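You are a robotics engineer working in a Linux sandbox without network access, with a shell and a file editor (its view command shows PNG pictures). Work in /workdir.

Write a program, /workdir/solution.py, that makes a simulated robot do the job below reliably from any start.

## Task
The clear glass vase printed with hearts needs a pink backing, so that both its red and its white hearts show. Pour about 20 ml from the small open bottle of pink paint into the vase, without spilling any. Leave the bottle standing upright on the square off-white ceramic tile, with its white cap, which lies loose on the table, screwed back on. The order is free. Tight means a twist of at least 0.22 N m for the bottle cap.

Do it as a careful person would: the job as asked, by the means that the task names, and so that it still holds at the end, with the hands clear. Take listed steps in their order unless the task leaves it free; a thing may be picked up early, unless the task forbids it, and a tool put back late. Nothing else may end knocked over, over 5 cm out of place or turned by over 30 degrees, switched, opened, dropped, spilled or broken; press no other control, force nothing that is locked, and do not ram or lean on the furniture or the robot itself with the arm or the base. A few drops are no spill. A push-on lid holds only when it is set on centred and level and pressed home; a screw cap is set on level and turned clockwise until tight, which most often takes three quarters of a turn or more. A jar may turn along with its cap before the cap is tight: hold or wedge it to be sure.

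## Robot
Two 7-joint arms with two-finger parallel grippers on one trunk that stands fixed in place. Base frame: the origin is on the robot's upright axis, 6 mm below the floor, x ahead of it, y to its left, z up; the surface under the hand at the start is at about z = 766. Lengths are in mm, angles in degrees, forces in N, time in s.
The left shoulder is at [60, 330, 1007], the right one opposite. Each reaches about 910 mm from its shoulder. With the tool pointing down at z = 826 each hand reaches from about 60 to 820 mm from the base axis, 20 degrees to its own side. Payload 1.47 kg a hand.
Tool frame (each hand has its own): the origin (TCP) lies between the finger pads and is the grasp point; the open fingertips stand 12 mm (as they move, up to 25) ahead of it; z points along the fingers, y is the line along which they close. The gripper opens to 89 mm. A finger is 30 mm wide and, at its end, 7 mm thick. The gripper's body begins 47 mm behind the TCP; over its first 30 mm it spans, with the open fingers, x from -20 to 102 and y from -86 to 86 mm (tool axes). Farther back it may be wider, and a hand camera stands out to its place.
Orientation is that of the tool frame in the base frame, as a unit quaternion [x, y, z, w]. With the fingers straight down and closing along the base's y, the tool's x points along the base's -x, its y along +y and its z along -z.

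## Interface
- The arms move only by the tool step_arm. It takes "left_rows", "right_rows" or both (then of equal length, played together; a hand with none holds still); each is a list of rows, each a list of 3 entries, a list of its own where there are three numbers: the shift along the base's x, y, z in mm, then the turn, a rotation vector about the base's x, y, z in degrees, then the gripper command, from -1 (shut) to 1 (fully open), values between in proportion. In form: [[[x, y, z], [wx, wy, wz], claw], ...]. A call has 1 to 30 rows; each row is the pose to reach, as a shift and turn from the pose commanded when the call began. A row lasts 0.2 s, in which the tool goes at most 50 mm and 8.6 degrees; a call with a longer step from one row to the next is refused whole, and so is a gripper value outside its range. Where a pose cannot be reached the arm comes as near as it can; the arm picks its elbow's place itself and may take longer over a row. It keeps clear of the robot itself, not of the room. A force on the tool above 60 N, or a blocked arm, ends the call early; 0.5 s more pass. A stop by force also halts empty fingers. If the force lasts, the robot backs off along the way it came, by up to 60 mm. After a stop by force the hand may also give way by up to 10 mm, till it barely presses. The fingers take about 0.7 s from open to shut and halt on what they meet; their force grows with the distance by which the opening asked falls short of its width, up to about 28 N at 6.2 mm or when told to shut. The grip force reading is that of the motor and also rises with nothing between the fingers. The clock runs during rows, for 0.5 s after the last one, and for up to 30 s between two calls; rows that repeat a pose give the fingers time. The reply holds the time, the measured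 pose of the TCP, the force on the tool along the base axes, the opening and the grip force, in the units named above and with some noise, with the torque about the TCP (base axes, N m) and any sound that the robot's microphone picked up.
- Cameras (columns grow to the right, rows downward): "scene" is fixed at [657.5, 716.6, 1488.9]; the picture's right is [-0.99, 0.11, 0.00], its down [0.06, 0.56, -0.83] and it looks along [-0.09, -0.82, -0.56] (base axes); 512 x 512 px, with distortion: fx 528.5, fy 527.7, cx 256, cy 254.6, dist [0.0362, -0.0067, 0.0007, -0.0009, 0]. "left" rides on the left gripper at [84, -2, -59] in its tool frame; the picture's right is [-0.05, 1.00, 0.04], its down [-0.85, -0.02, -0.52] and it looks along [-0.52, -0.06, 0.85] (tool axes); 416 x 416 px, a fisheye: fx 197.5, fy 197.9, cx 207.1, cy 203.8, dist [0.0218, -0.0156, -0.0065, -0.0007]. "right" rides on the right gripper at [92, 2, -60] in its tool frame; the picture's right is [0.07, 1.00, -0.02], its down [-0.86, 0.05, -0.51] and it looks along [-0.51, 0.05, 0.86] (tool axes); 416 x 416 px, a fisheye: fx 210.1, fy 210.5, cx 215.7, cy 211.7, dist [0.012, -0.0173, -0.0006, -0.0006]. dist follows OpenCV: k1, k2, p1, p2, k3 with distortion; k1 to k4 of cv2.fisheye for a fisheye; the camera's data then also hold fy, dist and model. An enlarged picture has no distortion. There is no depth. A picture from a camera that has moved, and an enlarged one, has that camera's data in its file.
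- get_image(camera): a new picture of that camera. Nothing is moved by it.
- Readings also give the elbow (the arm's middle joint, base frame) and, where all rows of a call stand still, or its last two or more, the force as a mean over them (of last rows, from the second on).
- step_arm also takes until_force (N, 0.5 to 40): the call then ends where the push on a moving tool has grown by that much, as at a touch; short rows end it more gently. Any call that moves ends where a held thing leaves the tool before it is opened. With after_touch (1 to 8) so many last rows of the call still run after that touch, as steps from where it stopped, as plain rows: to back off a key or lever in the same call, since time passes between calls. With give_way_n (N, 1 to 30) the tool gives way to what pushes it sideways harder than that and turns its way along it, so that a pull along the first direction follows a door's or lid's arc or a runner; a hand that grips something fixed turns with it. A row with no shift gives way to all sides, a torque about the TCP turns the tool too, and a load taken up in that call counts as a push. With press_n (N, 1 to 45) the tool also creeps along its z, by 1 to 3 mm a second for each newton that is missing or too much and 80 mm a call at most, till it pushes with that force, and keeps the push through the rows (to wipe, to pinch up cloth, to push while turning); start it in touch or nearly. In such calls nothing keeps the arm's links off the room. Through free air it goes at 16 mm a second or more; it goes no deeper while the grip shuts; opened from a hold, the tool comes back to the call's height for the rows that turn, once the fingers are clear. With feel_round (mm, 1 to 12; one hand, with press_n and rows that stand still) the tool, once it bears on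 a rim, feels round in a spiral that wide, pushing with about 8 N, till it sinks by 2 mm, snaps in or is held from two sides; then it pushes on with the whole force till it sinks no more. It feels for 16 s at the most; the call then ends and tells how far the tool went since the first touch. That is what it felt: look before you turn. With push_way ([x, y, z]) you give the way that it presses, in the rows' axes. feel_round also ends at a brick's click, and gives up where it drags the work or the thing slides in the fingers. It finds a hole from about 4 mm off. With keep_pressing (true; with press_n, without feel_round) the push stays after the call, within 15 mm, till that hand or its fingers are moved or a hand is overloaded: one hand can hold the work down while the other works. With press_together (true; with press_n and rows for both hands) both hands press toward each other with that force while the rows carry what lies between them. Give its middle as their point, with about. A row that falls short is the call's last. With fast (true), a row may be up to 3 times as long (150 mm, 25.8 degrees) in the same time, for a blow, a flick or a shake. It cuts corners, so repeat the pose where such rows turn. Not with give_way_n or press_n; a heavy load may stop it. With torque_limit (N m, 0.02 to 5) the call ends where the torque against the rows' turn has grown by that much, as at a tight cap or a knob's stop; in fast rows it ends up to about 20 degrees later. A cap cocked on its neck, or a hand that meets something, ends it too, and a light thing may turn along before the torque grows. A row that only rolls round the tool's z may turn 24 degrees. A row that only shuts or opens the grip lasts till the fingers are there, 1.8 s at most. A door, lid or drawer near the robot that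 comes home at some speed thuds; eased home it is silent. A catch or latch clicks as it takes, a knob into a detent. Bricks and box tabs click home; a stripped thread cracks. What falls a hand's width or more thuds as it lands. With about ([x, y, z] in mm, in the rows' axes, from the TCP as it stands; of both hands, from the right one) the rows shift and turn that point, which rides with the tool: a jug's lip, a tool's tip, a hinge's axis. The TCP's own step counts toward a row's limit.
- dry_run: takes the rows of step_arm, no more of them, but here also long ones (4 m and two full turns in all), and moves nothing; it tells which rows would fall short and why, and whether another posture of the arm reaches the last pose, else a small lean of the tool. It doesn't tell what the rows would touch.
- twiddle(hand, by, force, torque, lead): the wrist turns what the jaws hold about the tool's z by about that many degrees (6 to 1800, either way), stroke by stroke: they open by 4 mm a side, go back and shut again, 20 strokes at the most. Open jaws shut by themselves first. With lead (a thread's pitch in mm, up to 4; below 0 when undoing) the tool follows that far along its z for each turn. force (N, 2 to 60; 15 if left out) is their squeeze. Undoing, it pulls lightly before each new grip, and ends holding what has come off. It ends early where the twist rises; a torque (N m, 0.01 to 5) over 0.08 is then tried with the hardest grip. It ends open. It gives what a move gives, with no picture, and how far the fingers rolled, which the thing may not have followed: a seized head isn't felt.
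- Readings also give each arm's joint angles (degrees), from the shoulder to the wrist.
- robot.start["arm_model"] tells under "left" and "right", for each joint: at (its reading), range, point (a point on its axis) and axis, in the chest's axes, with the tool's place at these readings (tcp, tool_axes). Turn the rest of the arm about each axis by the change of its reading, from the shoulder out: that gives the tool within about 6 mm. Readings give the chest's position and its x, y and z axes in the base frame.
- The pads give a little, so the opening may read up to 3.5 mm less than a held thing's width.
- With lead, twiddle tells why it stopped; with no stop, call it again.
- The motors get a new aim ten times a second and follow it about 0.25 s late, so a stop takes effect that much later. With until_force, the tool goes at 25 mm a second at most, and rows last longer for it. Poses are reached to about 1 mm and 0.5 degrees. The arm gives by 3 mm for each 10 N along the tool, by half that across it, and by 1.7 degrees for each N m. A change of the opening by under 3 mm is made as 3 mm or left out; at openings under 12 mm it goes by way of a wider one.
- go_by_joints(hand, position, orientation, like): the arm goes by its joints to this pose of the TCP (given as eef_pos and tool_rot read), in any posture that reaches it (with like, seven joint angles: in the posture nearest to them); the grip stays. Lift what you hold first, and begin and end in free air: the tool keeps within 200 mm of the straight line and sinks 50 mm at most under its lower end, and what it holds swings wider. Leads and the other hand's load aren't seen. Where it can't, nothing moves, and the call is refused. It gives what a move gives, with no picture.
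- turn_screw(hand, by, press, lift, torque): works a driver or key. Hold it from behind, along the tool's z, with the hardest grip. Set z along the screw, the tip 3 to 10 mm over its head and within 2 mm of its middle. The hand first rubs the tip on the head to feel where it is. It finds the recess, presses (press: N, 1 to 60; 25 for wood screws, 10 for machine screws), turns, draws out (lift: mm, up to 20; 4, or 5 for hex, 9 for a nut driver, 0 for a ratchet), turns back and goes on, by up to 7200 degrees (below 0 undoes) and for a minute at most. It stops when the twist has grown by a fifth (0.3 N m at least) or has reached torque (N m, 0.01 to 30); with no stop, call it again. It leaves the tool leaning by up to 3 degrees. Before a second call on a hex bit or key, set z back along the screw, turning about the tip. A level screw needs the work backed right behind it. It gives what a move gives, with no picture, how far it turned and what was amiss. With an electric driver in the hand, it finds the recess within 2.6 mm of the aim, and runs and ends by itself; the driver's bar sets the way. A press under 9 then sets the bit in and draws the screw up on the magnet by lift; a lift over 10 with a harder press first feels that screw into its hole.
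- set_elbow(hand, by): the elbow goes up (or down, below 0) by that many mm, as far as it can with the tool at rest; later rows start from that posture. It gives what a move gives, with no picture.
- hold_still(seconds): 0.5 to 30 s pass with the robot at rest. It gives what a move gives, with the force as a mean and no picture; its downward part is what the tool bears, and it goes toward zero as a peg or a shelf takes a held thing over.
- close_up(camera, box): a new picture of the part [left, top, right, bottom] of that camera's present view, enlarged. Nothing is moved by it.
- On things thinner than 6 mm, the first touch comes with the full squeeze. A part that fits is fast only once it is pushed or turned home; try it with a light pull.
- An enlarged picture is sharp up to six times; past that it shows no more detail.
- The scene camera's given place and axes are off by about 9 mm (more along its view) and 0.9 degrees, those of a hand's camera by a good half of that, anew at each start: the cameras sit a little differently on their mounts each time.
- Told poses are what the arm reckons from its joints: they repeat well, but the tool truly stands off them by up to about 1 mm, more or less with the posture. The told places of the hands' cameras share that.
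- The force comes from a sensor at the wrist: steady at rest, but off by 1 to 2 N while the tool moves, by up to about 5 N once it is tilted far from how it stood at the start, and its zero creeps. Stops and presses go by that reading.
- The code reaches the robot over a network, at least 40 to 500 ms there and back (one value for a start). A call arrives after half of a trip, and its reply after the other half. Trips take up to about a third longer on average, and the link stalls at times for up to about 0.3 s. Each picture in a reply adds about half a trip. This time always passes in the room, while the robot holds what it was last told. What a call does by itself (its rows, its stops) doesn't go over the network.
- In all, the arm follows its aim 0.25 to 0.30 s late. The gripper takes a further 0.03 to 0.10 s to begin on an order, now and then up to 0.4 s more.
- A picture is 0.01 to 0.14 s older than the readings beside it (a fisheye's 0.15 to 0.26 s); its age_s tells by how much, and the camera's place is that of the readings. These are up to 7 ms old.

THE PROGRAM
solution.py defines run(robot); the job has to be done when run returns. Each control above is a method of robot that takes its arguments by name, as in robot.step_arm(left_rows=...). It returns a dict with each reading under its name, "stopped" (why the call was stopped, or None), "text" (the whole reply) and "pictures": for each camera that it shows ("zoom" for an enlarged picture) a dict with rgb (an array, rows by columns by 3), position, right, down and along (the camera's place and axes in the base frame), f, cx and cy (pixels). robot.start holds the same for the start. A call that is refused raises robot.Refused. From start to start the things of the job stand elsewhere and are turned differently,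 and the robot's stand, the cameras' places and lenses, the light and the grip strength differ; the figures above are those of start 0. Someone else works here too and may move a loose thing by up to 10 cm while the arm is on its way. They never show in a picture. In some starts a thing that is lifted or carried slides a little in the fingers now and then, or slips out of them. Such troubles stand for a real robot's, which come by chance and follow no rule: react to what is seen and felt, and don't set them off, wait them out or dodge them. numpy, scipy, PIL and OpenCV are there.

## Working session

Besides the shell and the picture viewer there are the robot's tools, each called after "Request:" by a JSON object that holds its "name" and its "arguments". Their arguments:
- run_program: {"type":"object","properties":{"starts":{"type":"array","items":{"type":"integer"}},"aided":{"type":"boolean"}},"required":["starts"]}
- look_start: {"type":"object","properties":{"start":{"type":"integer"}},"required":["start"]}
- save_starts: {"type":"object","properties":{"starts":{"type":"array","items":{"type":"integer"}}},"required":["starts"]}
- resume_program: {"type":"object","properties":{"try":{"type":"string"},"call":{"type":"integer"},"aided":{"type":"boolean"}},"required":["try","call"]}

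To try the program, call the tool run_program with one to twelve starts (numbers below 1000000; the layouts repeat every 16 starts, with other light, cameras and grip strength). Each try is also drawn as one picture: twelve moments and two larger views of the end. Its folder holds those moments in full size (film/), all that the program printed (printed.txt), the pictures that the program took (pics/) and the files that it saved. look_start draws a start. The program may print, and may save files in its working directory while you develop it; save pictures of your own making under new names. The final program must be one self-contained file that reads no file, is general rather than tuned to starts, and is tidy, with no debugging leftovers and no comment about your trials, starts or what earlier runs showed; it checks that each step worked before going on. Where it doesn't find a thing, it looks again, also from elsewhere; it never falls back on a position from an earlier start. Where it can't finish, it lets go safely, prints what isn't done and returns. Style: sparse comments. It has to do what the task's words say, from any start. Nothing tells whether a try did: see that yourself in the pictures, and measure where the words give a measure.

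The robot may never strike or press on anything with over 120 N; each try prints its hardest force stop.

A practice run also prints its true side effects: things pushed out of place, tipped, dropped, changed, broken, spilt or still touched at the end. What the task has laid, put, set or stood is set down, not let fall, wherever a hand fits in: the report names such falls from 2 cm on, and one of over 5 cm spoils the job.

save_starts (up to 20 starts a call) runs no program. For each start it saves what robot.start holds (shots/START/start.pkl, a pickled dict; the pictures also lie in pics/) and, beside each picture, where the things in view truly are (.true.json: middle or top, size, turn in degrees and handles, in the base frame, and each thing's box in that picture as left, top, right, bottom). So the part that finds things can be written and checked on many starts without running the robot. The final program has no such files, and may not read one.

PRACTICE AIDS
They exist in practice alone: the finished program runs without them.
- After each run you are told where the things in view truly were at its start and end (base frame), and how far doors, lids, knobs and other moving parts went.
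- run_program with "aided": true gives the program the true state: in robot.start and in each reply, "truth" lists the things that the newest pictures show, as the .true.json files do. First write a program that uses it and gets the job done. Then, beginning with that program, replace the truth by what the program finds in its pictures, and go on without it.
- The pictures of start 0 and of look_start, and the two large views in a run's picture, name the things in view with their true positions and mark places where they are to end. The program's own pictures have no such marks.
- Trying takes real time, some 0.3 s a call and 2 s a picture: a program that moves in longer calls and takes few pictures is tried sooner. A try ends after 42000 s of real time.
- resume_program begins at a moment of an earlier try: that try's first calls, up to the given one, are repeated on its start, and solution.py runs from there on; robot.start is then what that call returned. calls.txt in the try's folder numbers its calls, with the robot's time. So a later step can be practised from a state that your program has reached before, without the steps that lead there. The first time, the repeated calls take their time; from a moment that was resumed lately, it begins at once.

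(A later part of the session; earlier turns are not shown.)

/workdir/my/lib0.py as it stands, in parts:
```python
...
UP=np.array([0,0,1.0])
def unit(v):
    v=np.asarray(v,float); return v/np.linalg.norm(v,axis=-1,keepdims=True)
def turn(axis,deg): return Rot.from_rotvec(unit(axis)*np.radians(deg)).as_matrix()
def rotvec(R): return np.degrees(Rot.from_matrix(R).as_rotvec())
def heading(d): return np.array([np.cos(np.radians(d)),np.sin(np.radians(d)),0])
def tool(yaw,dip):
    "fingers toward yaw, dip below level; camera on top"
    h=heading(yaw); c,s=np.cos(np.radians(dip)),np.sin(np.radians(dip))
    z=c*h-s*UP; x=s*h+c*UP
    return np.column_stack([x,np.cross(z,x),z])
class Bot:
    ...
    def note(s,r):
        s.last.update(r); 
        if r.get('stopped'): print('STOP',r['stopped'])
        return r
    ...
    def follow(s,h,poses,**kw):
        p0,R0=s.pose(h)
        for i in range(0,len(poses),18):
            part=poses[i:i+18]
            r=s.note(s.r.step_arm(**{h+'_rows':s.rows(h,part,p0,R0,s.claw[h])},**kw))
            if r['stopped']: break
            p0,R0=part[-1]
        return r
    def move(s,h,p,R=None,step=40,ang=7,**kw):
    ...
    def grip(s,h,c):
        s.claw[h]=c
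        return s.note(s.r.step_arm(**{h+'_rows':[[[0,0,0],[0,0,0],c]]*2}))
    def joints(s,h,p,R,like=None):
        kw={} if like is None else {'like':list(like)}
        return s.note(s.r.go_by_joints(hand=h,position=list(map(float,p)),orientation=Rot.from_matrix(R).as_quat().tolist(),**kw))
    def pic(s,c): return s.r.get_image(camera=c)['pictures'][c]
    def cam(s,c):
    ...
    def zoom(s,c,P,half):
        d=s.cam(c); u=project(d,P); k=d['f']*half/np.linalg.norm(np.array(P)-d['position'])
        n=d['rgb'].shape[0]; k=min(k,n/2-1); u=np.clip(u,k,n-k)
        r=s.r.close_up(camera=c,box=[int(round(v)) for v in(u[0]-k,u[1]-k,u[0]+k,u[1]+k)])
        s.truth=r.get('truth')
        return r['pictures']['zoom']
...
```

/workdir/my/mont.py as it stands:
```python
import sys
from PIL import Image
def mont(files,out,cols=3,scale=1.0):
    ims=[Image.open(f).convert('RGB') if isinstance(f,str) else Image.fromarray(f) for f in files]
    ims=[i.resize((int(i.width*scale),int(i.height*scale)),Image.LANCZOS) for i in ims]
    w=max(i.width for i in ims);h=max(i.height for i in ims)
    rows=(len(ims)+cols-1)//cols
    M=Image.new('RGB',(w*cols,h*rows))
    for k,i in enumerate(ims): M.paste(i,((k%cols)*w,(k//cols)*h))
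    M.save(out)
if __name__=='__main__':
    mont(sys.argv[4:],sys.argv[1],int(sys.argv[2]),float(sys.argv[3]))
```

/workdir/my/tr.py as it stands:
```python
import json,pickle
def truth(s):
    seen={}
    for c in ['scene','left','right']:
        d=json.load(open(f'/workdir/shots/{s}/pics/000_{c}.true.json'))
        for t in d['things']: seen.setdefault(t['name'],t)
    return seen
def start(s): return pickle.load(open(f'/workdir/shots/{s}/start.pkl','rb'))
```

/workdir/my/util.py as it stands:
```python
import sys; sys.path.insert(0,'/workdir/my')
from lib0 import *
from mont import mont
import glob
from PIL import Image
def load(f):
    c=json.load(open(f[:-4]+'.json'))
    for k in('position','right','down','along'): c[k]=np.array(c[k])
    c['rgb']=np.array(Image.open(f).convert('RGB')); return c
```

View /workdir/my/a.png

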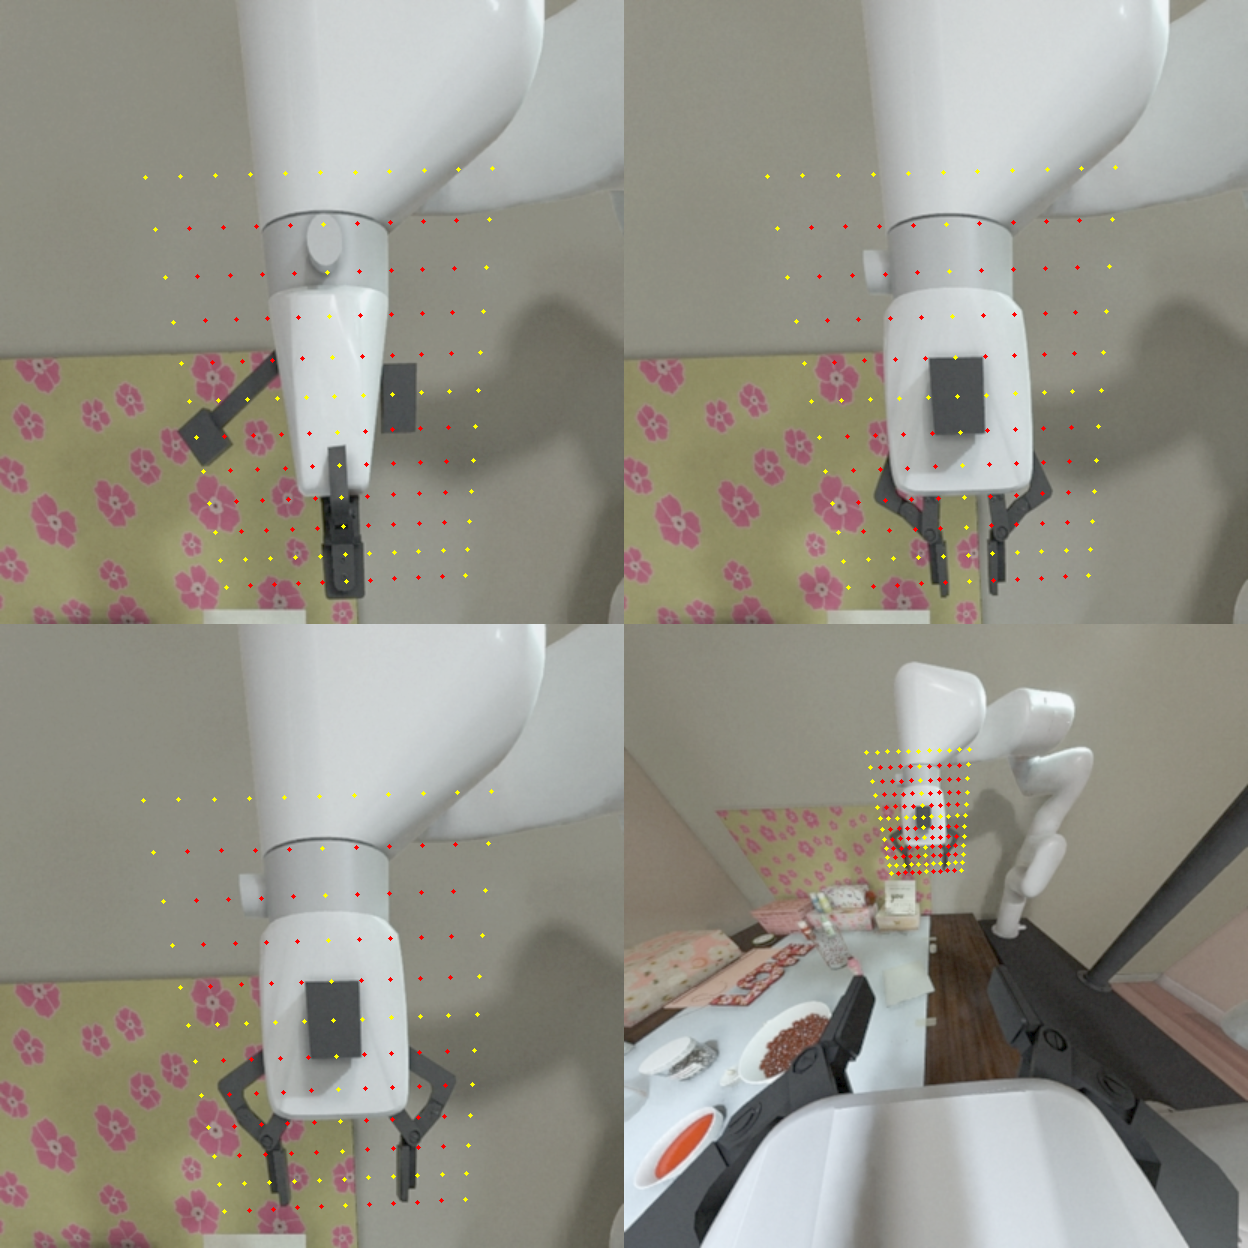

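```bash
cd /workdir; cat > my/e2.py <<'E'
def run(robot):
    b=Bot(robot)
    for c in('left','right','scene'): b.cam(c)
    T={t['name']:t for t in robot.start['truth']}
    z0=T['paint bottle']['foot_top_z'][0]
    B=np.array(T['paint bottle']['centre'][:2]+[z0]); V=np.array(T['heart print vase']['centre'][:2]+[z0])
    S=np.array([60,-330,1007.])
    yaw=lambda P:np.degrees(np.arctan2(P[1]-S[1],P[0]-S[0]))
    R=tool(yaw(B),30); G=B+UP*48-R[:,2]*6
    b.joints('left',[V[0]-170,V[1]+270,z0+120],tool(-58,15))
    b.joints('right',G-R[:,2]*80+UP*120,R)
    b.grip('right',0.5)
    b.move('right',G-R[:,2]*80,R)
    b.pic('right')
    b.move('right',G,R,step=15)
    r=b.grip('right',-1); print(r['text'])
    b.pic('right')
    p,R=b.pose('right'); m=R.T@(B+UP*83-p); ax=R.T@UP
    b.zoom('right',p+R@m,25)
    b.move('right',G+UP*160,R,step=20)
    R0=tool(yaw(V),30)
    def pose(th):
        phi=np.degrees(np.arccos((np.cos(np.radians(th))-.25)/.75))
        R=R0@turn([0,0,1],-phi)
        return V+UP*(146+35+max(0,70-th)*0.9)-R@m,R
    b.move('right',*pose(0),step=20)
    b.zoom('scene',V+UP*10,70); b.zoom('left',V+UP*10,70)
    last=0
    for th in [30,45,55,60,65,70,75,80,85,0]:
        b.follow('right',[pose(t) for t in np.linspace(last,th,int(abs(th-last)/2.5)+1)[1:]]); last=th
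        p,R=b.pose('right')
        b.zoom('right',p+R@m,25)
        b.zoom('left',V+UP*100,130)
        r=b.note(robot.hold_still(seconds=5))
        print(th,np.degrees(np.arccos((R@ax)[2])),r['clock'],r['right_mean force'],r['right_torque'],r['right_joint angles'])
        b.zoom('right',p+R@m,25)
        b.zoom('scene',V+UP*10,70)
        print([t for t in b.truth if 'vase' in t['name']])
        b.zoom('left',V+UP*10,70)
E
cat my/lib0.py my/e2.py > solution.py
```

```text
(no output)
```

Request:
{"name": "run_program", "arguments": {"starts": [3], "aided": true}}

```text
start 3: the program ran to its end; ended at 123 s after 84 calls; force stops 0; side effects: paint pink is still touched; picture: runs/005_start3/film.png
truly, at the start (base frame, mm): paint bottle middle [625.0, -165.0, 797.0], turned 160.0 degrees; heart print vase middle [805.0, -98.0, 829.0], turned 82.0 degrees; ceramic tile middle [598.0, 48.0, 759.0], turned 115.0 degrees
truly, at the end (base frame, mm): paint bottle middle [805.0, -97.0, 958.0], turned 162.0 degrees; heart print vase middle [830.0, -128.0, 829.0], turned 87.0 degrees; ceramic tile middle [598.0, 48.0, 759.0], turned 115.0 degrees; gem bowl middle [753.0, 147.0, 795.0], turned -140.0 degrees; teaspoon middle [665.0, 262.0, 763.0], turned 1.0 degrees; white paper sheet middle [682.0, 401.0, 756.0], its own corners [[538.0, 503.0, 756.0], [547.0, 287.0, 756.0], [826.0, 299.0, 756.0], [816.0, 515.0, 756.0]], 100% lying open; LED tea light middle [902.0, 112.0, 773.0], turned -121.0 degrees; LED tea light middle [914.0, 190.0, 773.0], turned -134.0 degrees; nozzle cap middle [987.0, -311.0, 866.0], turned -58.0 degrees; paint dish middle [896.0, 312.0, 769.0], turned -31.0 degrees; paint brush middle [695.0, -317.0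, 760.0], turned 0.0 degrees; glue bottle middle [987.0, -311.0, 807.0], turned -58.0 degrees; butterfly box flap middle [652.0, -350.0, 812.0], turned to -0.0 degrees (shut 0.0, open 95.0); rose print box flap middle [956.0, -359.0, 829.0], turned to 0.0 degrees (shut 0.0, open 95.0); string art plaque middle [629.0, -394.0, 916.0], turned 175.0 degrees; round bead case middle [814.0, -458.0, 896.0], turned -91.0 degrees
truly, parts that move: butterfly box flap turns from 0 (shut) to 95 (open) degrees: -0 at the start, -0 to -0 on the way, -0 at the end; butterfly box lid turns from 0 (shut) to 115 (open) degrees: -0 at the start, -0 to -0 on the way, -0 at the end; rose print box flap turns from 0 (shut) to 95 (open) degrees: 0 at the start, 0 to 0 on the way, 0 at the end
name': 'heart print vase', 'centre': [806.0, -101.0, 829.0], 'size': [85.0, 85.0, 146.0], 'yaw': 83.0, 'tilt': 0, 'foot_top_z': [756.0, 902.0]}]
45 44.8854409899752 40.8 [-0.25, 0.17, -0.65] [-0.01, -0.01, -0.05] [16.7, 43.3, -8.8, 90.4, -34.2, -16.3, -17.5]
[{'name': 'heart print vase', 'centre': [817.0, -119.0, 829.0], 'size': [85.0, 85.0, 146.0], 'yaw': 86.0, 'tilt': 0, 'foot_top_z': [756.0, 901.0]}]
55 55.124158912300565 50.2 [-0.21, 0.18, -0.53] [-0.01, 0.01, -0.06] [16.8, 44.5, -10.7, 88.6, -39.8, -17.3, -23.5]
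[{'name': 'heart print vase', 'centre': [823.0, -123.0, 829.0], 'size': [85.0, 85.0, 146.0], 'yaw': 87.0, 'tilt': 0, 'foot_top_z': [756.0, 901.0]}]
60 59.905726227196205 59.4 [-0.28, 0.31, -0.53] [0.0, 0.02, -0.05] [16.6, 45.2, -11.0, 87.1, -42.8, -16.5, -26.4]
[{'name': 'heart print vase', 'centre': [825.0, -125.0, 829.0], 'size': [85.0, 85.0, 146.0], 'yaw': 87.0, 'tilt': 0, 'foot_top_z': [756.0, 901.0]}]
65 65.13494268837353 68.7 [-0.05, 0.13, -0.61] [-0.01, 0.03, -0.04] [18.0, 46.1, -13.7, 86.3, -44.5, -17.9, -29.2]
[{'name': 'heart print vase', 'centre': [828.0, -127.0, 829.0], 'size': [85.0, 85.0, 146.0], 'yaw': 87.0, 'tilt': 0, 'foot_top_z': [756.0, 901.0]}]
70 69.99961412840278 77.8 [0.1, -0.01, -0.43] [0.01, 0.04, 0.0] [16.8, 46.5, -12.7, 84.7, -48.8, -17.1, -32.4]
[{'name': 'heart print vase', 'centre': [830.0, -127.0, 829.0], 'size': [85.0, 85.0, 146.0], 'yaw': 87.0, 'tilt': 0, 'foot_top_z': [756.0, 901.0]}]
75 75.03538580834491 86.9 [0.12, -0.09, -0.56] [0.02, 0.02, -0.01] [18.0, 47.1, -14.8, 83.4, -50.6, -17.4, -35.1]
[{'name': 'heart print vase', 'centre': [830.0, -128.0, 829.0], 'size': [85.0, 85.0, 146.0], 'yaw': 87.0, 'tilt': 0, 'foot_top_z': [756.0, 901.0]}]
80 80.0026246291276 96.0 [0.14, -0.05, -0.49] [-0.01, 0.04, -0.03] [15.9, 46.9, -12.4, 81.8, -55.7, -16.1, -38.3]
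[{'name': 'heart print vase', 'centre': [830.0, -128.0, 829.0], 'size': [85.0, 85.0, 146.0], 'yaw': 87.0, 'tilt': 0, 'foot_top_z': [756.0, 901.0]}]
85 84.90476124516857 105.1 [0.11, -0.04, -0.54] [0.0, 0.04, -0.01] [15.1, 46.8, -11.3, 80.5, -59.5, -14.7, -41.5]
[{'name': 'heart print vase', 'centre': [830.0, -128.0, 829.0], 'size': [85.0, 85.0, 146.0], 'yaw': 87.0, 'tilt': 0, 'foot_top_z': [756.0, 901.0]}]
0 0.26712091425344103 121.5 [0.18, 0.08, -0.5] [-0.02, 0.03, -0.04] [18.2, 38.1, -2.7, 95.4, -8.1, -13.7, 8.5]
[{'name': 'heart print vase', 'centre': [830.0, -128.0, 829.0], 'size': [85.0, 85.0, 146.0], 'yaw': 87.0, 'tilt': 0, 'foot_top_z': [756.0, 901.0]}]
```

```bash
cd /workdir/my; python3 - <<'E'
from util import *
fs=sorted(glob.glob('../runs/005_start3/pics/*zoom.png'))
print(len(fs))
g=[fs[3+5*i:8+5*i] for i in range(10)]
mont([g[i][k] for k in (1,2,3,4) for i in (1,4,5,6,7,8)],'a.png',6,0.55)
mont(sorted(glob.glob('../runs/005_start3/pics/*right.png'))[1:]+fs[:1],'b.png',3,1)
E
grep -E "gap|^30" ../runs/005_start3/printed.txt
```

```text
53
left_finger_gap: 88.8
right_finger_gap: 31.2
30 30.397816028703293 30.9 [-0.73, 0.34, 2.63] [-0.01, -0.06, -0.03] [17.2, 41.2, -7.1, 93.0, -25.6, -15.8, -8.8]
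```

View /workdir/my/a.png

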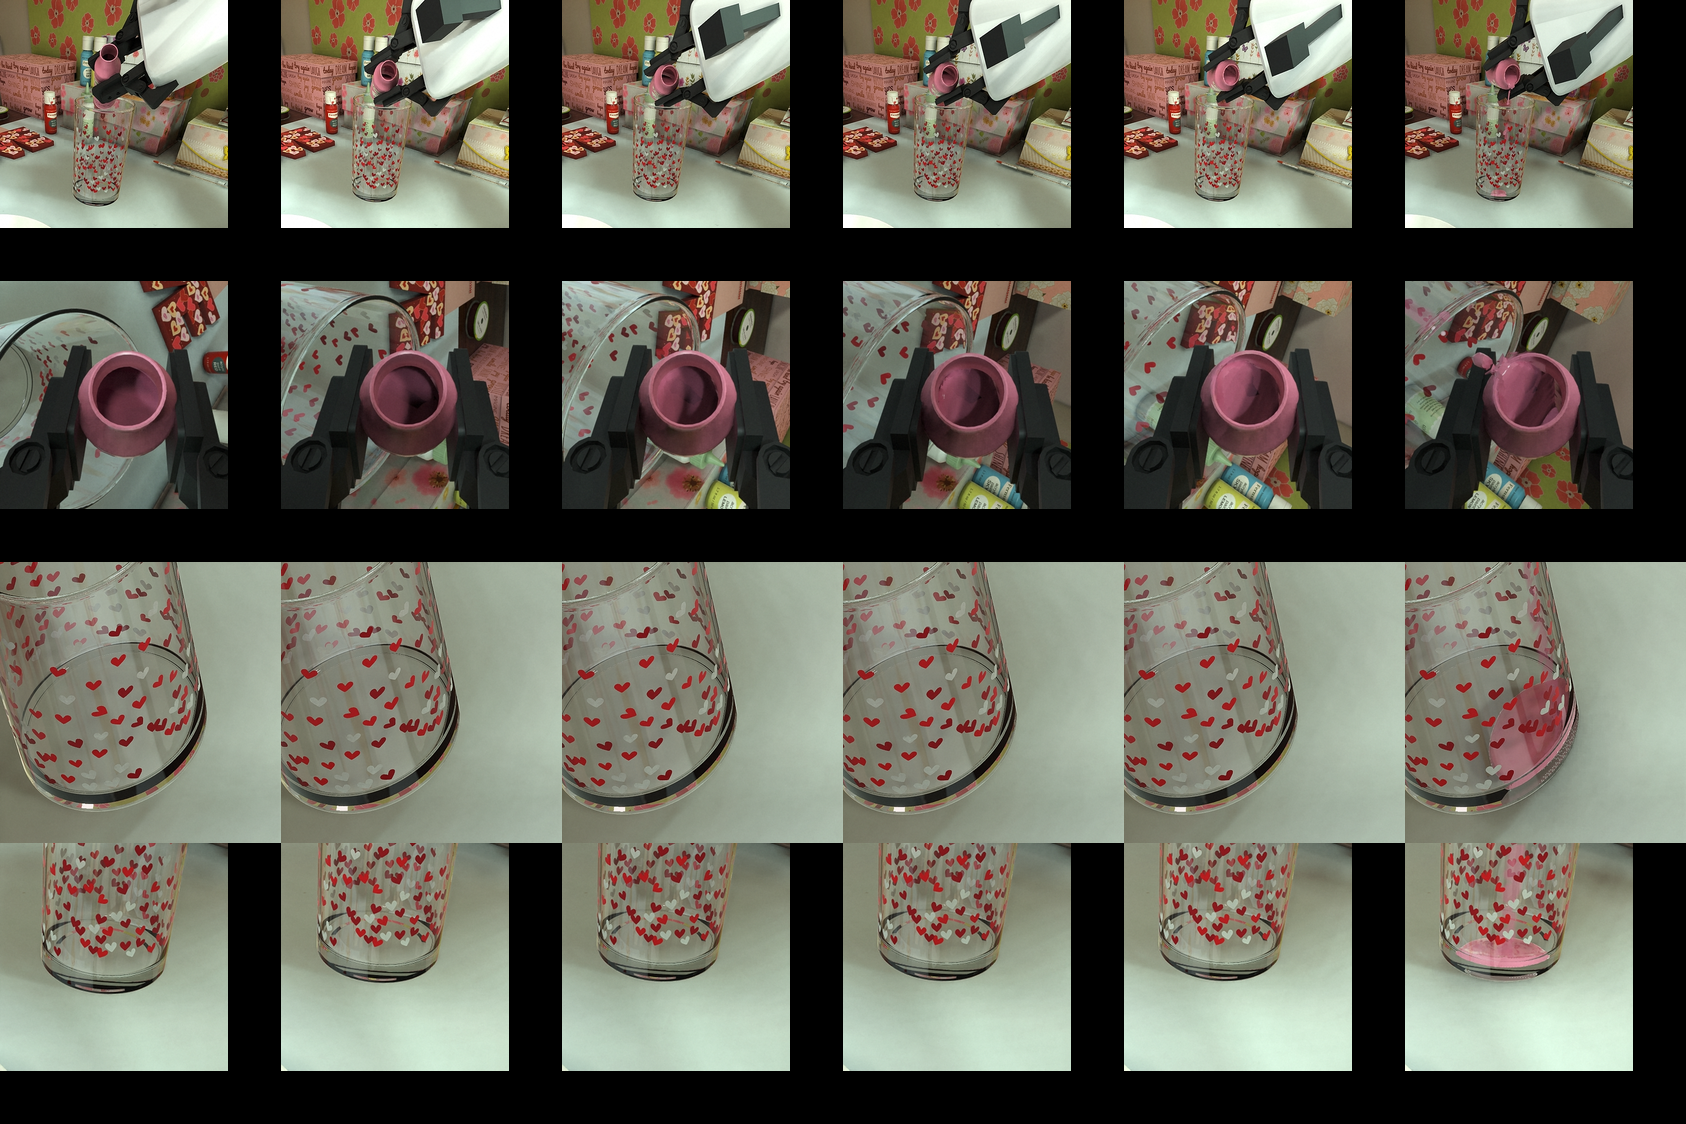

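View /workdir/my/b.png

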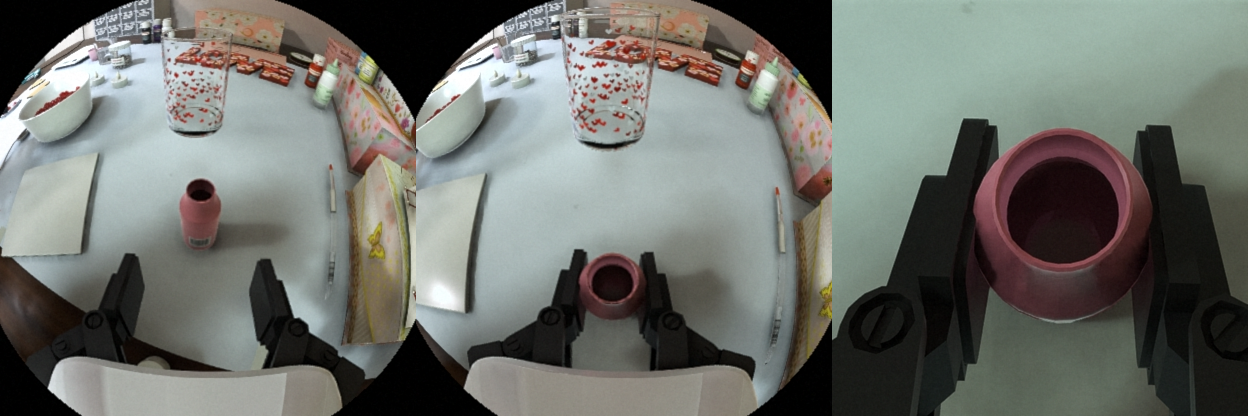

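```bash
cd /workdir/my; python3 - <<'E'
from util import *
fs=sorted(glob.glob('../runs/005_start3/pics/*zoom.png'))
g=[fs[3+5*i:8+5*i] for i in range(10)]
def cr(f): return cv2.resize(load(f)['rgb'][90:320,110:340],(416,416),interpolation=cv2.INTER_CUBIC)
mont([cr(g[7][0]),cr(g[7][2]),cr(g[8][0]),cr(g[8][2]),cr(g[9][2]),g[8][1],cv2.resize(load(g[9][3])['rgb'],(416,416)),g[9][4]],'a.png',4,1)
E
```

```text
(no output)
```

View /workdir/my/a.png

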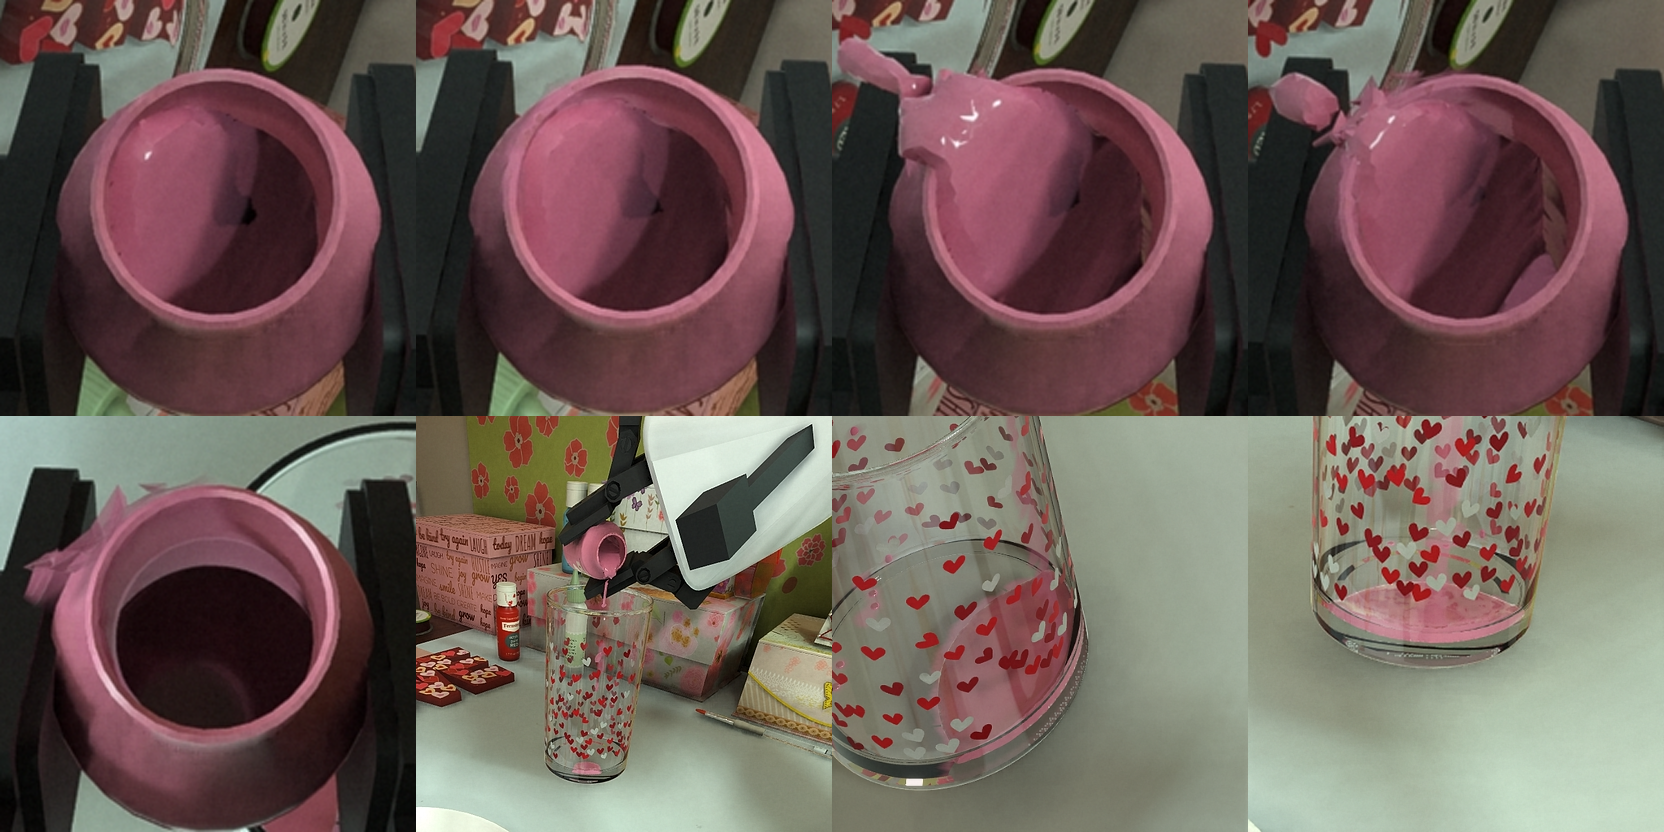

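```bash
cd /workdir; head -14 runs/005_start3/calls.txt; cat > my/e3.py <<'E'
def run(robot):
    b=Bot(robot)
    b.claw['right']=-1
    for s in [1,1,1,1,3,3,3,3,10,10,10,10]:
        r=b.note(robot.hold_still(seconds=s)); print(s,r['clock'],r['right_mean force'],r['left_mean force'])
    p,R=b.pose('right')
    for i in range(4):
        b.move('right',p+UP*10,R); b.move('right',p,R)
        for s in (1,4):
            r=b.note(robot.hold_still(seconds=s)); print('m',s,r['clock'],r['right_mean force'],r['left_mean force'])
    b.move('right',p-UP*60,R@turn([0,0,1],-100),ang=6)
    b.move('right',p-UP*60,R@turn([0,0,1],-170),ang=2)
    b.note(robot.hold_still(seconds=20))
    b.move('right',p,R,ang=6)
    for s in [1,4,4]:
        r=b.note(robot.hold_still(seconds=s)); print(s,r['clock'],r['right_mean force'],r['left_mean force'])
    b.zoom('right',p+UP*35,20)
    b.zoom('scene',p-UP*200,120)
E
cat my/lib0.py my/e3.py > solution.py
```

```text
1 3.2 s go_by_joints
2 7.1 s go_by_joints
3 8.6 s step_arm
4 10.2 s step_arm
5 10.5 s get_image
6 12.6 s step_arm
7 14.2 s step_arm
8 14.5 s get_image
9 14.9 s close_up
10 17.4 s step_arm
11 20.3 s step_arm
12 20.6 s close_up
13 21.0 s close_up
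14 24.3 s step_arm
```

Request:
{"name": "resume_program", "arguments": {"try": "runs/005_start3", "call": 10, "aided": true}}

```text
start 3: the program ran to its end; ended at 171 s after 41 calls; force stops 0; side effects: spilled 32 ml or g; spilled 32 ml, and the words allow no drop; paint pink is still touched; something was spilt; picture: runs/006_start3/film.png
truly, at the start (base frame, mm): paint bottle middle [625.0, -165.0, 797.0], turned 160.0 degrees; heart print vase middle [805.0, -98.0, 829.0], turned 82.0 degrees; ceramic tile middle [598.0, 48.0, 759.0], turned 115.0 degrees
truly, at the end (base frame, mm): paint bottle middle [625.0, -165.0, 957.0], turned 161.0 degrees; heart print vase middle [805.0, -98.0, 829.0], turned 82.0 degrees; ceramic tile middle [598.0, 48.0, 759.0], turned 115.0 degrees; gem bowl middle [753.0, 147.0, 795.0], turned -140.0 degrees; teaspoon middle [665.0, 262.0, 763.0], turned 1.0 degrees; string art plaque middle [629.0, -394.0, 916.0], turned 175.0 degrees; bottle cap middle [484.0, -169.0, 768.0], turned -88.0 degrees; butterfly box flap middle [652.0, -350.0, 812.0], turned to -0.0 degrees (shut 0.0, open 95.0); white paper sheet middle [682.0, 401.0, 756.0], its own corners [[538.0, 503.0, 756.0], [547.0, 287.0, 756.0], [826.0, 299.0, 756.0], [816.0, 515.0, 756.0]], 100% lying open; paint brush middle [695.0, -317.0, 760.0], turned 0.0 degrees; butterfly box lid middle [655.0, -424.0, 842.0], turned to -0.0 degrees (shut 0.0, open 115.0); LED tea light middle [902.0, 112.0, 773.0], turned -121.0 degrees; LED tea light middle [914.0, 190.0, 773.0], turned -134.0 degrees; paint dish middle [896.0, 312.0, 769.0], turned -31.0 degrees; butterfly box middle [655.0, -422.0, 798.0], turned -178.0 degrees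; round bead case middle [814.0, -458.0, 896.0], turned -91.0 degrees
truly, parts that move: butterfly box flap turns from 0 (shut) to 95 (open) degrees: -0 at the start, -0 to -0 on the way, -0 at the end; butterfly box lid turns from 0 (shut) to 115 (open) degrees: -0 at the start, -0 to -0 on the way, -0 at the end; bead case lid turns from 0 (shut) to 130 (open) degrees: -0 at the start, -0 to -0 on the way, -0 at the end
1 19.2 [-0.07, -0.08, -0.57] [-2.11, -0.93, 2.96]
1 21.1 [-0.12, -0.08, -0.56] [-2.11, -0.94, 2.93]
1 22.8 [-0.13, -0.1, -0.57] [-2.11, -0.92, 2.95]
1 24.6 [-0.14, -0.09, -0.56] [-2.12, -0.93, 2.91]
3 28.4 [-0.19, -0.08, -0.56] [-2.13, -0.9, 2.92]
3 32.2 [-0.23, -0.03, -0.58] [-2.16, -0.92, 2.94]
3 36.0 [-0.25, 0.02, -0.61] [-2.17, -0.96, 2.95]
3 39.7 [-0.26, 0.03, -0.57] [-2.18, -0.98, 2.95]
10 50.5 [-0.21, 0.05, -0.51] [-2.18, -1.01, 2.94]
10 61.3 [-0.08, 0.07, -0.56] [-2.19, -1.0, 2.92]
10 72.1 [-0.01, 0.02, -0.6] [-2.19, -0.99, 2.92]
10 82.9 [0.13, -0.08, -0.48] [-2.16, -1.04, 2.94]
m 1 86.7 [0.16, -0.15, -0.47] [-2.16, -1.07, 2.98]
m 4 91.5 [0.1, -0.17, -0.48] [-2.17, -1.07, 2.97]
m 1 95.3 [0.11, -0.05, -0.4] [-2.18, -1.11, 2.95]
m 4 100.1 [0.13, -0.01, -0.41] [-2.15, -1.11, 2.93]
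m 1 103.8 [0.1, -0.1, -0.4] [-2.2, -1.21, 2.92]
m 4 108.6 [0.12, -0.02, -0.37] [-2.17, -1.2, 2.94]
m 1 112.4 [0.19, 0.09, -0.44] [-2.15, -1.24, 2.95]
m 4 117.1 [0.21, 0.05, -0.4] [-2.16, -1.24, 2.96]
1 160.0 [0.21, -0.1, -0.05] [-2.15, -1.07, 2.83]
4 164.8 [0.23, -0.13, -0.08] [-2.17, -1.08, 2.82]
4 169.5 [0.3, -0.17, -0.04] [-2.2, -1.11, 2.82]
```

```bash
cd /workdir/my; ls -la --time-style=full-iso ../runs/*/printed.txt ../runs/*/solution.py; python3 - <<'E'
from util import *
fs=sorted(glob.glob('../runs/005_start3/pics/*zoom.png'))
f2=sorted(glob.glob('../runs/006_start3/pics/*zoom.png'))
g=[fs[3+5*i:8+5*i] for i in range(10)]
def cr(f,k=3.5):
    a=load(f)['rgb'][90:340,90:340].astype(np.float32); a=cv2.GaussianBlur(a,(0,0),1)
    return np.clip(cv2.resize(a,(500,500),interpolation=cv2.INTER_CUBIC)*k,0,255).astype(np.uint8)
print(load(fs[0])['f'],load(f2[-2])['f'])
mont([cr(fs[0]),cr(g[9][0]),cr(g[9][2]),cr(f2[-2]),cr(g[0][2],2),f2[-1]],'a.png',3,0.9)
E
```

```text
-rw-r--r-- 1 agent agent 4073 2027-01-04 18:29:43.301641718 +0000 ../runs/003_start1/printed.txt
-rw-r--r-- 1 agent agent  668 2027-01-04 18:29:30.024916862 +0000 ../runs/003_start1/solution.py
-rw-r--r-- 1 agent agent 1825 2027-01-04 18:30:55.859775232 +0000 ../runs/004_start1/printed.txt
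-rw-r--r-- 1 agent agent 4465 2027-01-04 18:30:44.817448728 +0000 ../runs/004_start1/solution.py
-rw-r--r-- 1 agent agent 3476 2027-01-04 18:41:37.671802302 +0000 ../runs/005_start3/printed.txt
-rw-r--r-- 1 agent agent 5603 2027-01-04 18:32:42.083489983 +0000 ../runs/005_start3/solution.py
-rw-r--r-- 1 agent agent 1144 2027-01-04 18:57:37.799842799 +0000 ../runs/006_start3/printed.txt
-rw-r--r-- 1 agent agent 4745 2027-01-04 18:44:24.405301622 +0000 ../runs/006_start3/solution.py
550.6 646.0
```

View /workdir/my/a.png

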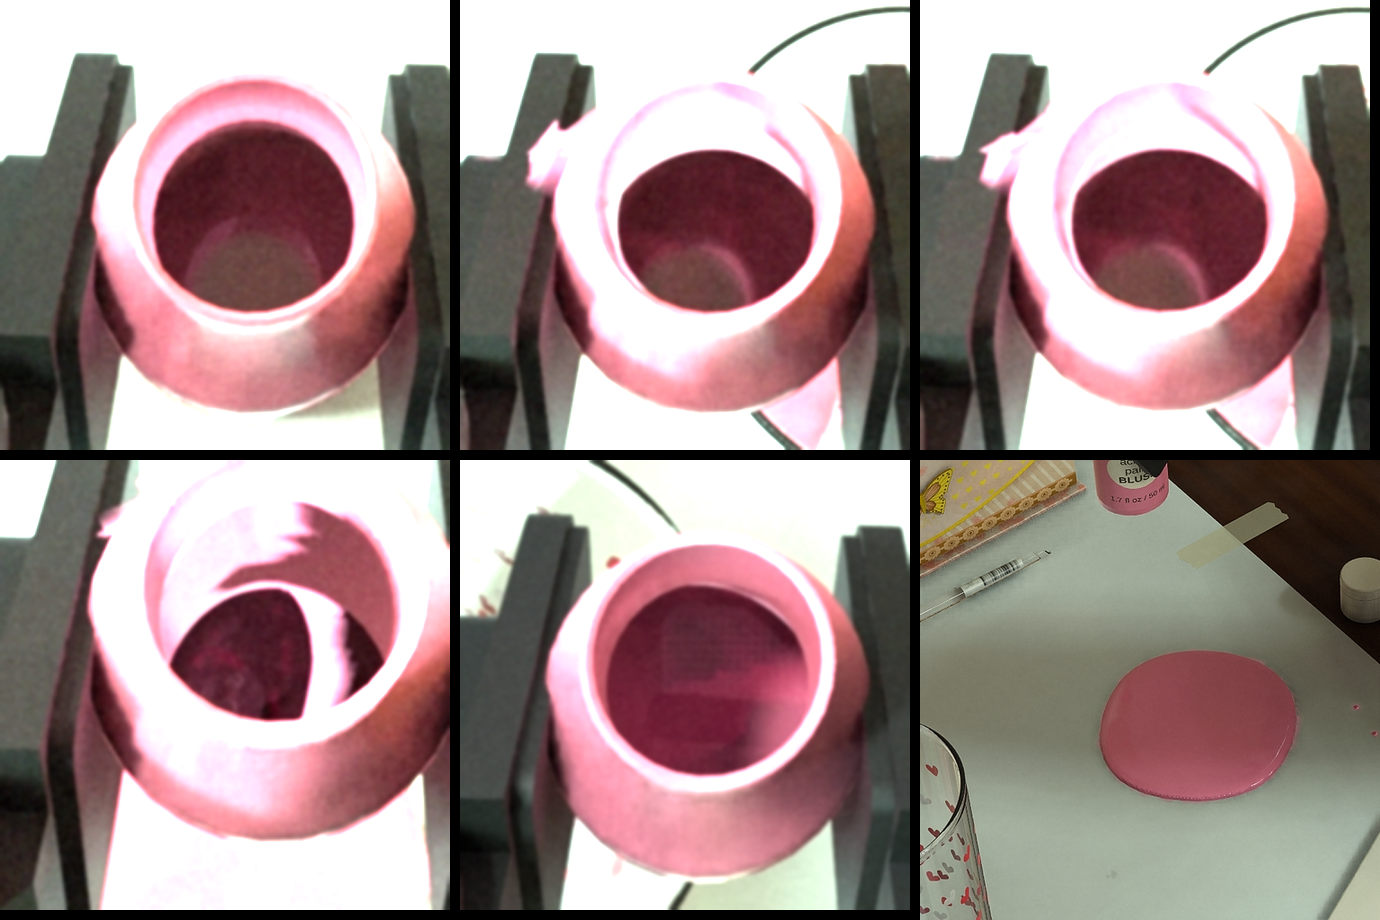

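```bash
cd /workdir/my; cat > kin.py <<'E'
from util import *
from tr import *
M=start(0)['arm_model']; C=np.array([0,0,1006.8])
def fk(h,q):
    m=M[h]; R=np.eye(3); t=np.zeros(3); pts=[];axs=[]
    for a,p,d in zip(m['axis'],m['point'],np.array(q)-m['at']):
        p=np.array(p); pts.append(R@p+t+C); axs.append(R@unit(a))
        Q=turn(a,d); t=t+R@(p-Q@p); R=R@Q
    return R@np.array(m['tcp'])+t+C,R@np.array(m['tool_axes']).T,np.array(pts),np.array(axs)
def ik(h,p,R,q,n=100):
    q=np.array(q,float); rg=np.array(M[h]['range'])
    for i in range(n):
        p1,R1,pts,axs=fk(h,q); e=np.r_[(p-p1)/300,np.radians(rotvec(R@R1.T))]
        if np.linalg.norm(e)<1e-4: break
        J=np.r_[np.cross(axs,p1-pts).T/300,axs.T]
        d=J.T@np.linalg.solve(J@J.T+1e-3*np.eye(6),e); d*=min(1,0.2/np.abs(d).max())
        q=np.clip(q+np.degrees(d),rg[:,0],rg[:,1])
    return q,np.linalg.norm(e)*300
E
python3 - <<'E'
from kin import *
np.set_printoptions(precision=0,suppress=True,linewidth=150)
for H,yl in [((480,0,1020),-45),((470,-40,1020),-60),((500,-40,1000),-55),((450,-60,1020),-70),((520,0,1000),-50)]:
    H=np.array(H,float)
    print(H,yl)
    q,e=ik('left',H,tool(yl,0),[40,0,0,130,0,-50,0]); print(' L',q,e,fk('left',q)[2][[3,5]].ravel())
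    q,e=ik('right',H+UP*43,tool(yl+90,30),[18,38,0,95,0,-14,0]); print(' R',q,e,fk('right',q)[2][[3,5]].ravel())
    q,e=ik('right',H+UP*150,tool(yl+90,90),q); print(' Rtop',q,e,fk('right',q)[2][[3,5]].ravel())
print()
for s in range(16):
    t=truth(s); B=np.array(t['paint bottle']['centre'])+UP*12
    rad=np.degrees(np.arctan2(B[1]+330,B[0]-60))
    for y in (rad,rad-20):
        R=tool(y,30)
        q,e=ik('right',B-R[:,2]*80+UP*120,R,[rad,20,0,100,0,0,0])
        q,e=ik('right',B,R,q); print(s,round(y),q,round(e,1),fk('right',q)[2][5]-[0,0,B[2]-53],end=' | ')
    print()
E
```

```text
[ 480.    0. 1020.] -45
 L [ 36.  20.  -4. 149. -14. -79.   4.] 6.845360114685403e-05 [ 183.  247. 1265.  309.  178.  944.]
 R [ -6.  -9.  26. 135. -77. -25.  66.] 0.008894159516519768 [  62. -307. 1304.  367. -211. 1160.]
 Rtop [  41.   41.  -11.   29. -171.  -91.  170.] 115.55295425635536 [ 242. -187. 1194.  478.   -9. 1384.]
[ 470.  -40. 1020.] -60
 L [ 33.  24.  -6. 140. -34. -78.  11.] 0.004033903442321637 [ 203.  245. 1254.  359.  181.  945.]
 R [ 23. -20.  22. 151.  36. -13. -22.] 0.0016013659637369396 [   3. -333. 1299.  240. -140. 1125.]
 Rtop [-11.  15.  58.  71. -13. 100.  14.] 0.009740432377559626 [ 171. -306. 1282.  416.  -93. 1417.]
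[ 500.  -40. 1000.] -55
 L [ 33.  29.  -6. 137. -27. -78.   9.] 0.0021780299510567717 [ 220.  232. 1237.  368.  169.  925.]
 R [ 17. -12.   8. 149. -31. -19.  25.] 0.009744313510391662 [  49. -325. 1304.  316. -209. 1107.]
 Rtop [ 72.  20. -53.  69.  16.  98. -11.] 0.010237035243365705 [ 138. -221. 1272.  430.  -70. 1397.]
[ 450.  -60. 1020.] -70
 L [ 31.  26.  -7. 136. -46. -79.  15.] 0.0016919655091827475 [ 213.  243. 1247.  384.  179.  947.]
 R [ 59. -14.   1. 141.  90. -33. -68.] 0.0001695455684077485 [  48. -348. 1304.  212.  -72. 1162.]
 Rtop [  26.   50.   86.   22.  109.  -95. -147.] 169.94595009252274 [ 241. -184. 1193.  459.  -18. 1413.]
[ 520.    0. 1000.] -50
 L [ 31.  28.  -8. 139. -26. -80.   9.] 0.0019586000169452738 [ 222.  241. 1240.  370.  197.  925.]
 R [  3.  -3.  22. 138. -45. -20.  37.] 0.024083089591901228 [  90. -309. 1302.  362. -192. 1114.]
 Rtop [  44.   46.  -41.   31. -146.  -91.  163.] 111.8305169398653 [ 256. -189. 1181.  519.  -33. 1354.]

0 9 [  9.  38.  -0. 135.  -0. -52.   0.] 0.0 [ 399. -278.  111.] | 0 -11 [ 63.  52. -48. 134.  16. -37.  38.] 0.0 [ 400. -238.  125.] | 
1 20 [ 20.  49.  -0. 109.  -0. -39.   0.] 0.0 [ 484. -172.  111.] | 1 0 [ 63.  61. -44. 108.  15. -25.  37.] 0.0 [ 477. -132.  124.] | 
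2 6 [  6.  31.  -0. 159.   0. -70.   0.] 0.0 [ 272. -307.  111.] | 2 -14 [ 78.  47. -54. 159.  18. -49.  45.] 0.0 [ 276. -274.  130.] | 
3 16 [ 16.  39.  -0. 135.   0. -54.   0.] 0.0 [ 383. -236.  111.] | 3 -4 [ 70.  52. -46. 134.  17. -39.  38.] 0.0 [ 379. -195.  124.] | 
4 13 [ 13.  55.  -0.  96.  -0. -32.   0.] 0.0 [ 549. -217.  111.] | 4 -7 [ 50.  66. -44.  95.  14. -19.  38.] 0.0 [ 547. -177.  125.] | 
5 8 [  8.  37.  -0. 142.   0. -58.   0.] 0.0 [ 362. -286.  111.] | 5 -12 [ 66.  50. -47. 141.  17. -42.  39.] 0.0 [ 363. -246.  125.] | 
6 25 [ 25.  44.  -0. 119.  -0. -42.   0.] 0.0 [ 438. -151.  111.] | 6 5 [ 72.  57. -46. 118.  14. -29.  38.] 0.0 [ 427. -112.  125.] | 
7 12 [ 12.  36.  -0. 147.   0. -63.   0.] 0.0 [ 329. -274.  111.] | 7 -8 [ 72.  50. -47. 146.  18. -46.  40.] 0.0 [ 328. -236.  126.] | 
8 7 [  7.  43.  -0. 126.  -0. -48.   0.] 0.0 [ 439. -282.  111.] | 8 -13 [ 56.  55. -45. 125.  16. -34.  37.] 0.0 [ 441. -241.  124.] | 
9 29 [ 29.  53.  -0.  98.  -0. -31.   0.] 0.0 [495. -86. 111.] | 9 9 [ 68.  64. -45.  97.  12. -18.  39.] 0.0 [483. -49. 125.] | 
10 12 [ 12.  50.  -0. 105.  -0. -36.   0.] 0.0 [ 521. -232.  111.] | 10 -8 [ 53.  62. -45. 104.  13. -22.  38.] 0.0 [ 519. -192.  125.] | 
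11 7 [  7.  40.  -0. 129.  -0. -49.   0.] 0.0 [ 428. -284.  111.] | 11 -13 [ 59.  53. -47. 128.  15. -34.  38.] 0.0 [ 430. -244.  125.] | 
12 36 [ 36.  39.  -0. 135.   0. -55.   0.] 0.0 [ 332. -135.  111.] | 12 16 [ 89.  52. -46. 135.  17. -39.  38.] 0.0 [315. -99. 124.] | 
13 16 [ 16.  39.  -0. 130.  -0. -49.   0.] 0.0 [ 413. -229.  111.] | 13 -4 [ 68.  53. -48. 129.  15. -34.  38.] 0.0 [ 409. -190.  125.] | 
14 5 [  5.  38.  -0. 137.  -0. -54.   0.] 0.0 [ 390. -299.  111.] | 14 -15 [ 60.  51. -47. 136.  16. -39.  38.] 0.0 [ 394. -259.  125.] | 
15 4 [  4.  44.  -0. 123.  -0. -47.   0.] 0.0 [ 453. -306.  111.] | 15 -16 [ 52.  56. -45. 122.  16. -33.  37.] 0.0 [ 457. -265.  124.] | 
```

```bash
cd /workdir; cat > my/e4.py <<'E'
import time
def run(robot):
    b=Bot(robot); t0=time.time()
    for c in('left','right','scene'): b.cam(c)
    def say(tag,h='right'):
        r=b.last; print(tag,round(time.time()-t0),r['clock'],r[h+'_eef_pos'],r[h+'_contact_force'],r[h+'_torque'],r[h+'_finger_gap'],r[h+'_gripper_force'],np.round(r[h+'_joint angles']))
    T={t['name']:t for t in robot.start['truth']}
    z0=T['paint bottle']['foot_top_z'][0]
    B,V,K,L=[np.array(T[n]['centre'][:2]+[z0]) for n in('paint bottle','heart print vase','bottle cap','ceramic tile')]
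    S=np.array([60,-330,1007.])
    yaw=lambda P:np.degrees(np.arctan2(P[1]-S[1],P[0]-S[0]))
    H=np.array([500,-40,1000.]); RL=tool(-55,0)
    b.joints('left',H-RL[:,2]*90,RL,like=[33,29,-6,137,-27,-78,9]); say('left ready','left')
    b.grip('left',0.4)
    R=tool(yaw(B),30); G=B+UP*52-R[:,2]*6
    b.joints('right',G-R[:,2]*80+UP*120,R,like=[yaw(B),30,0,120,0,-30,0])
    b.grip('right',0.5)
    b.move('right',G-R[:,2]*80,R)
    b.move('right',G,R,step=15)
    b.grip('right',-1); say('gripped')
    b.move('right',G+UP*160,R,step=20)
    R=tool(35,30); F=H-UP*11
    b.move('right',F+UP*52-R[:,2]*6,R,step=25); say('at H')
    b.zoom('left',F+UP*40,60)
    b.move('left',H-RL[:,2]*6,RL,step=15); say('left in','left')
    b.grip('left',-1); say('left grip','left'); say('r')
    b.zoom('left',F+UP*40,60)
    b.zoom('scene',F+UP*40,130)
    b.grip('right',0.3); say('r open'); say('l','left')
    p,R=b.pose('right'); b.move('right',p-heading(35)*70,R,step=25)
    b.zoom('left',F+UP*70,30)
    b.move('right',[400,-200,z0+250],tool(20,60)); say('via')
    R=tool(yaw(K),90)
    b.move('right',K+UP*100,R); say('over cap')
    b.zoom('right',K+UP*12,30)
    b.move('right',K+UP*28,R,step=15); b.grip('right',-1); say('cap')
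    b.zoom('right',K+UP*12,35)
    b.move('right',K+UP*350,R); say('up')
    R=tool(35,90)
    b.move('right',F+UP*(83+28+20),R); say('above')
    b.zoom('right',F+UP*90,35)
    b.zoom('left',F+UP*90,35)
    b.move('right',F+UP*(83+28+4),R,step=10)
    b.zoom('left',F+UP*85,30)
    b.move('right',F+UP*(83+28-20),R,step=2,until_force=4); say('touch')
    b.zoom('left',F+UP*85,30)
    r=b.note(robot.twiddle(hand='right',by=720,force=25,torque=0.3,lead=3)); say('twiddle'); print(r['text'])
    b.zoom('left',F+UP*85,30)
E
cat my/lib0.py my/e4.py > solution.py
```

```text
(no output)
```

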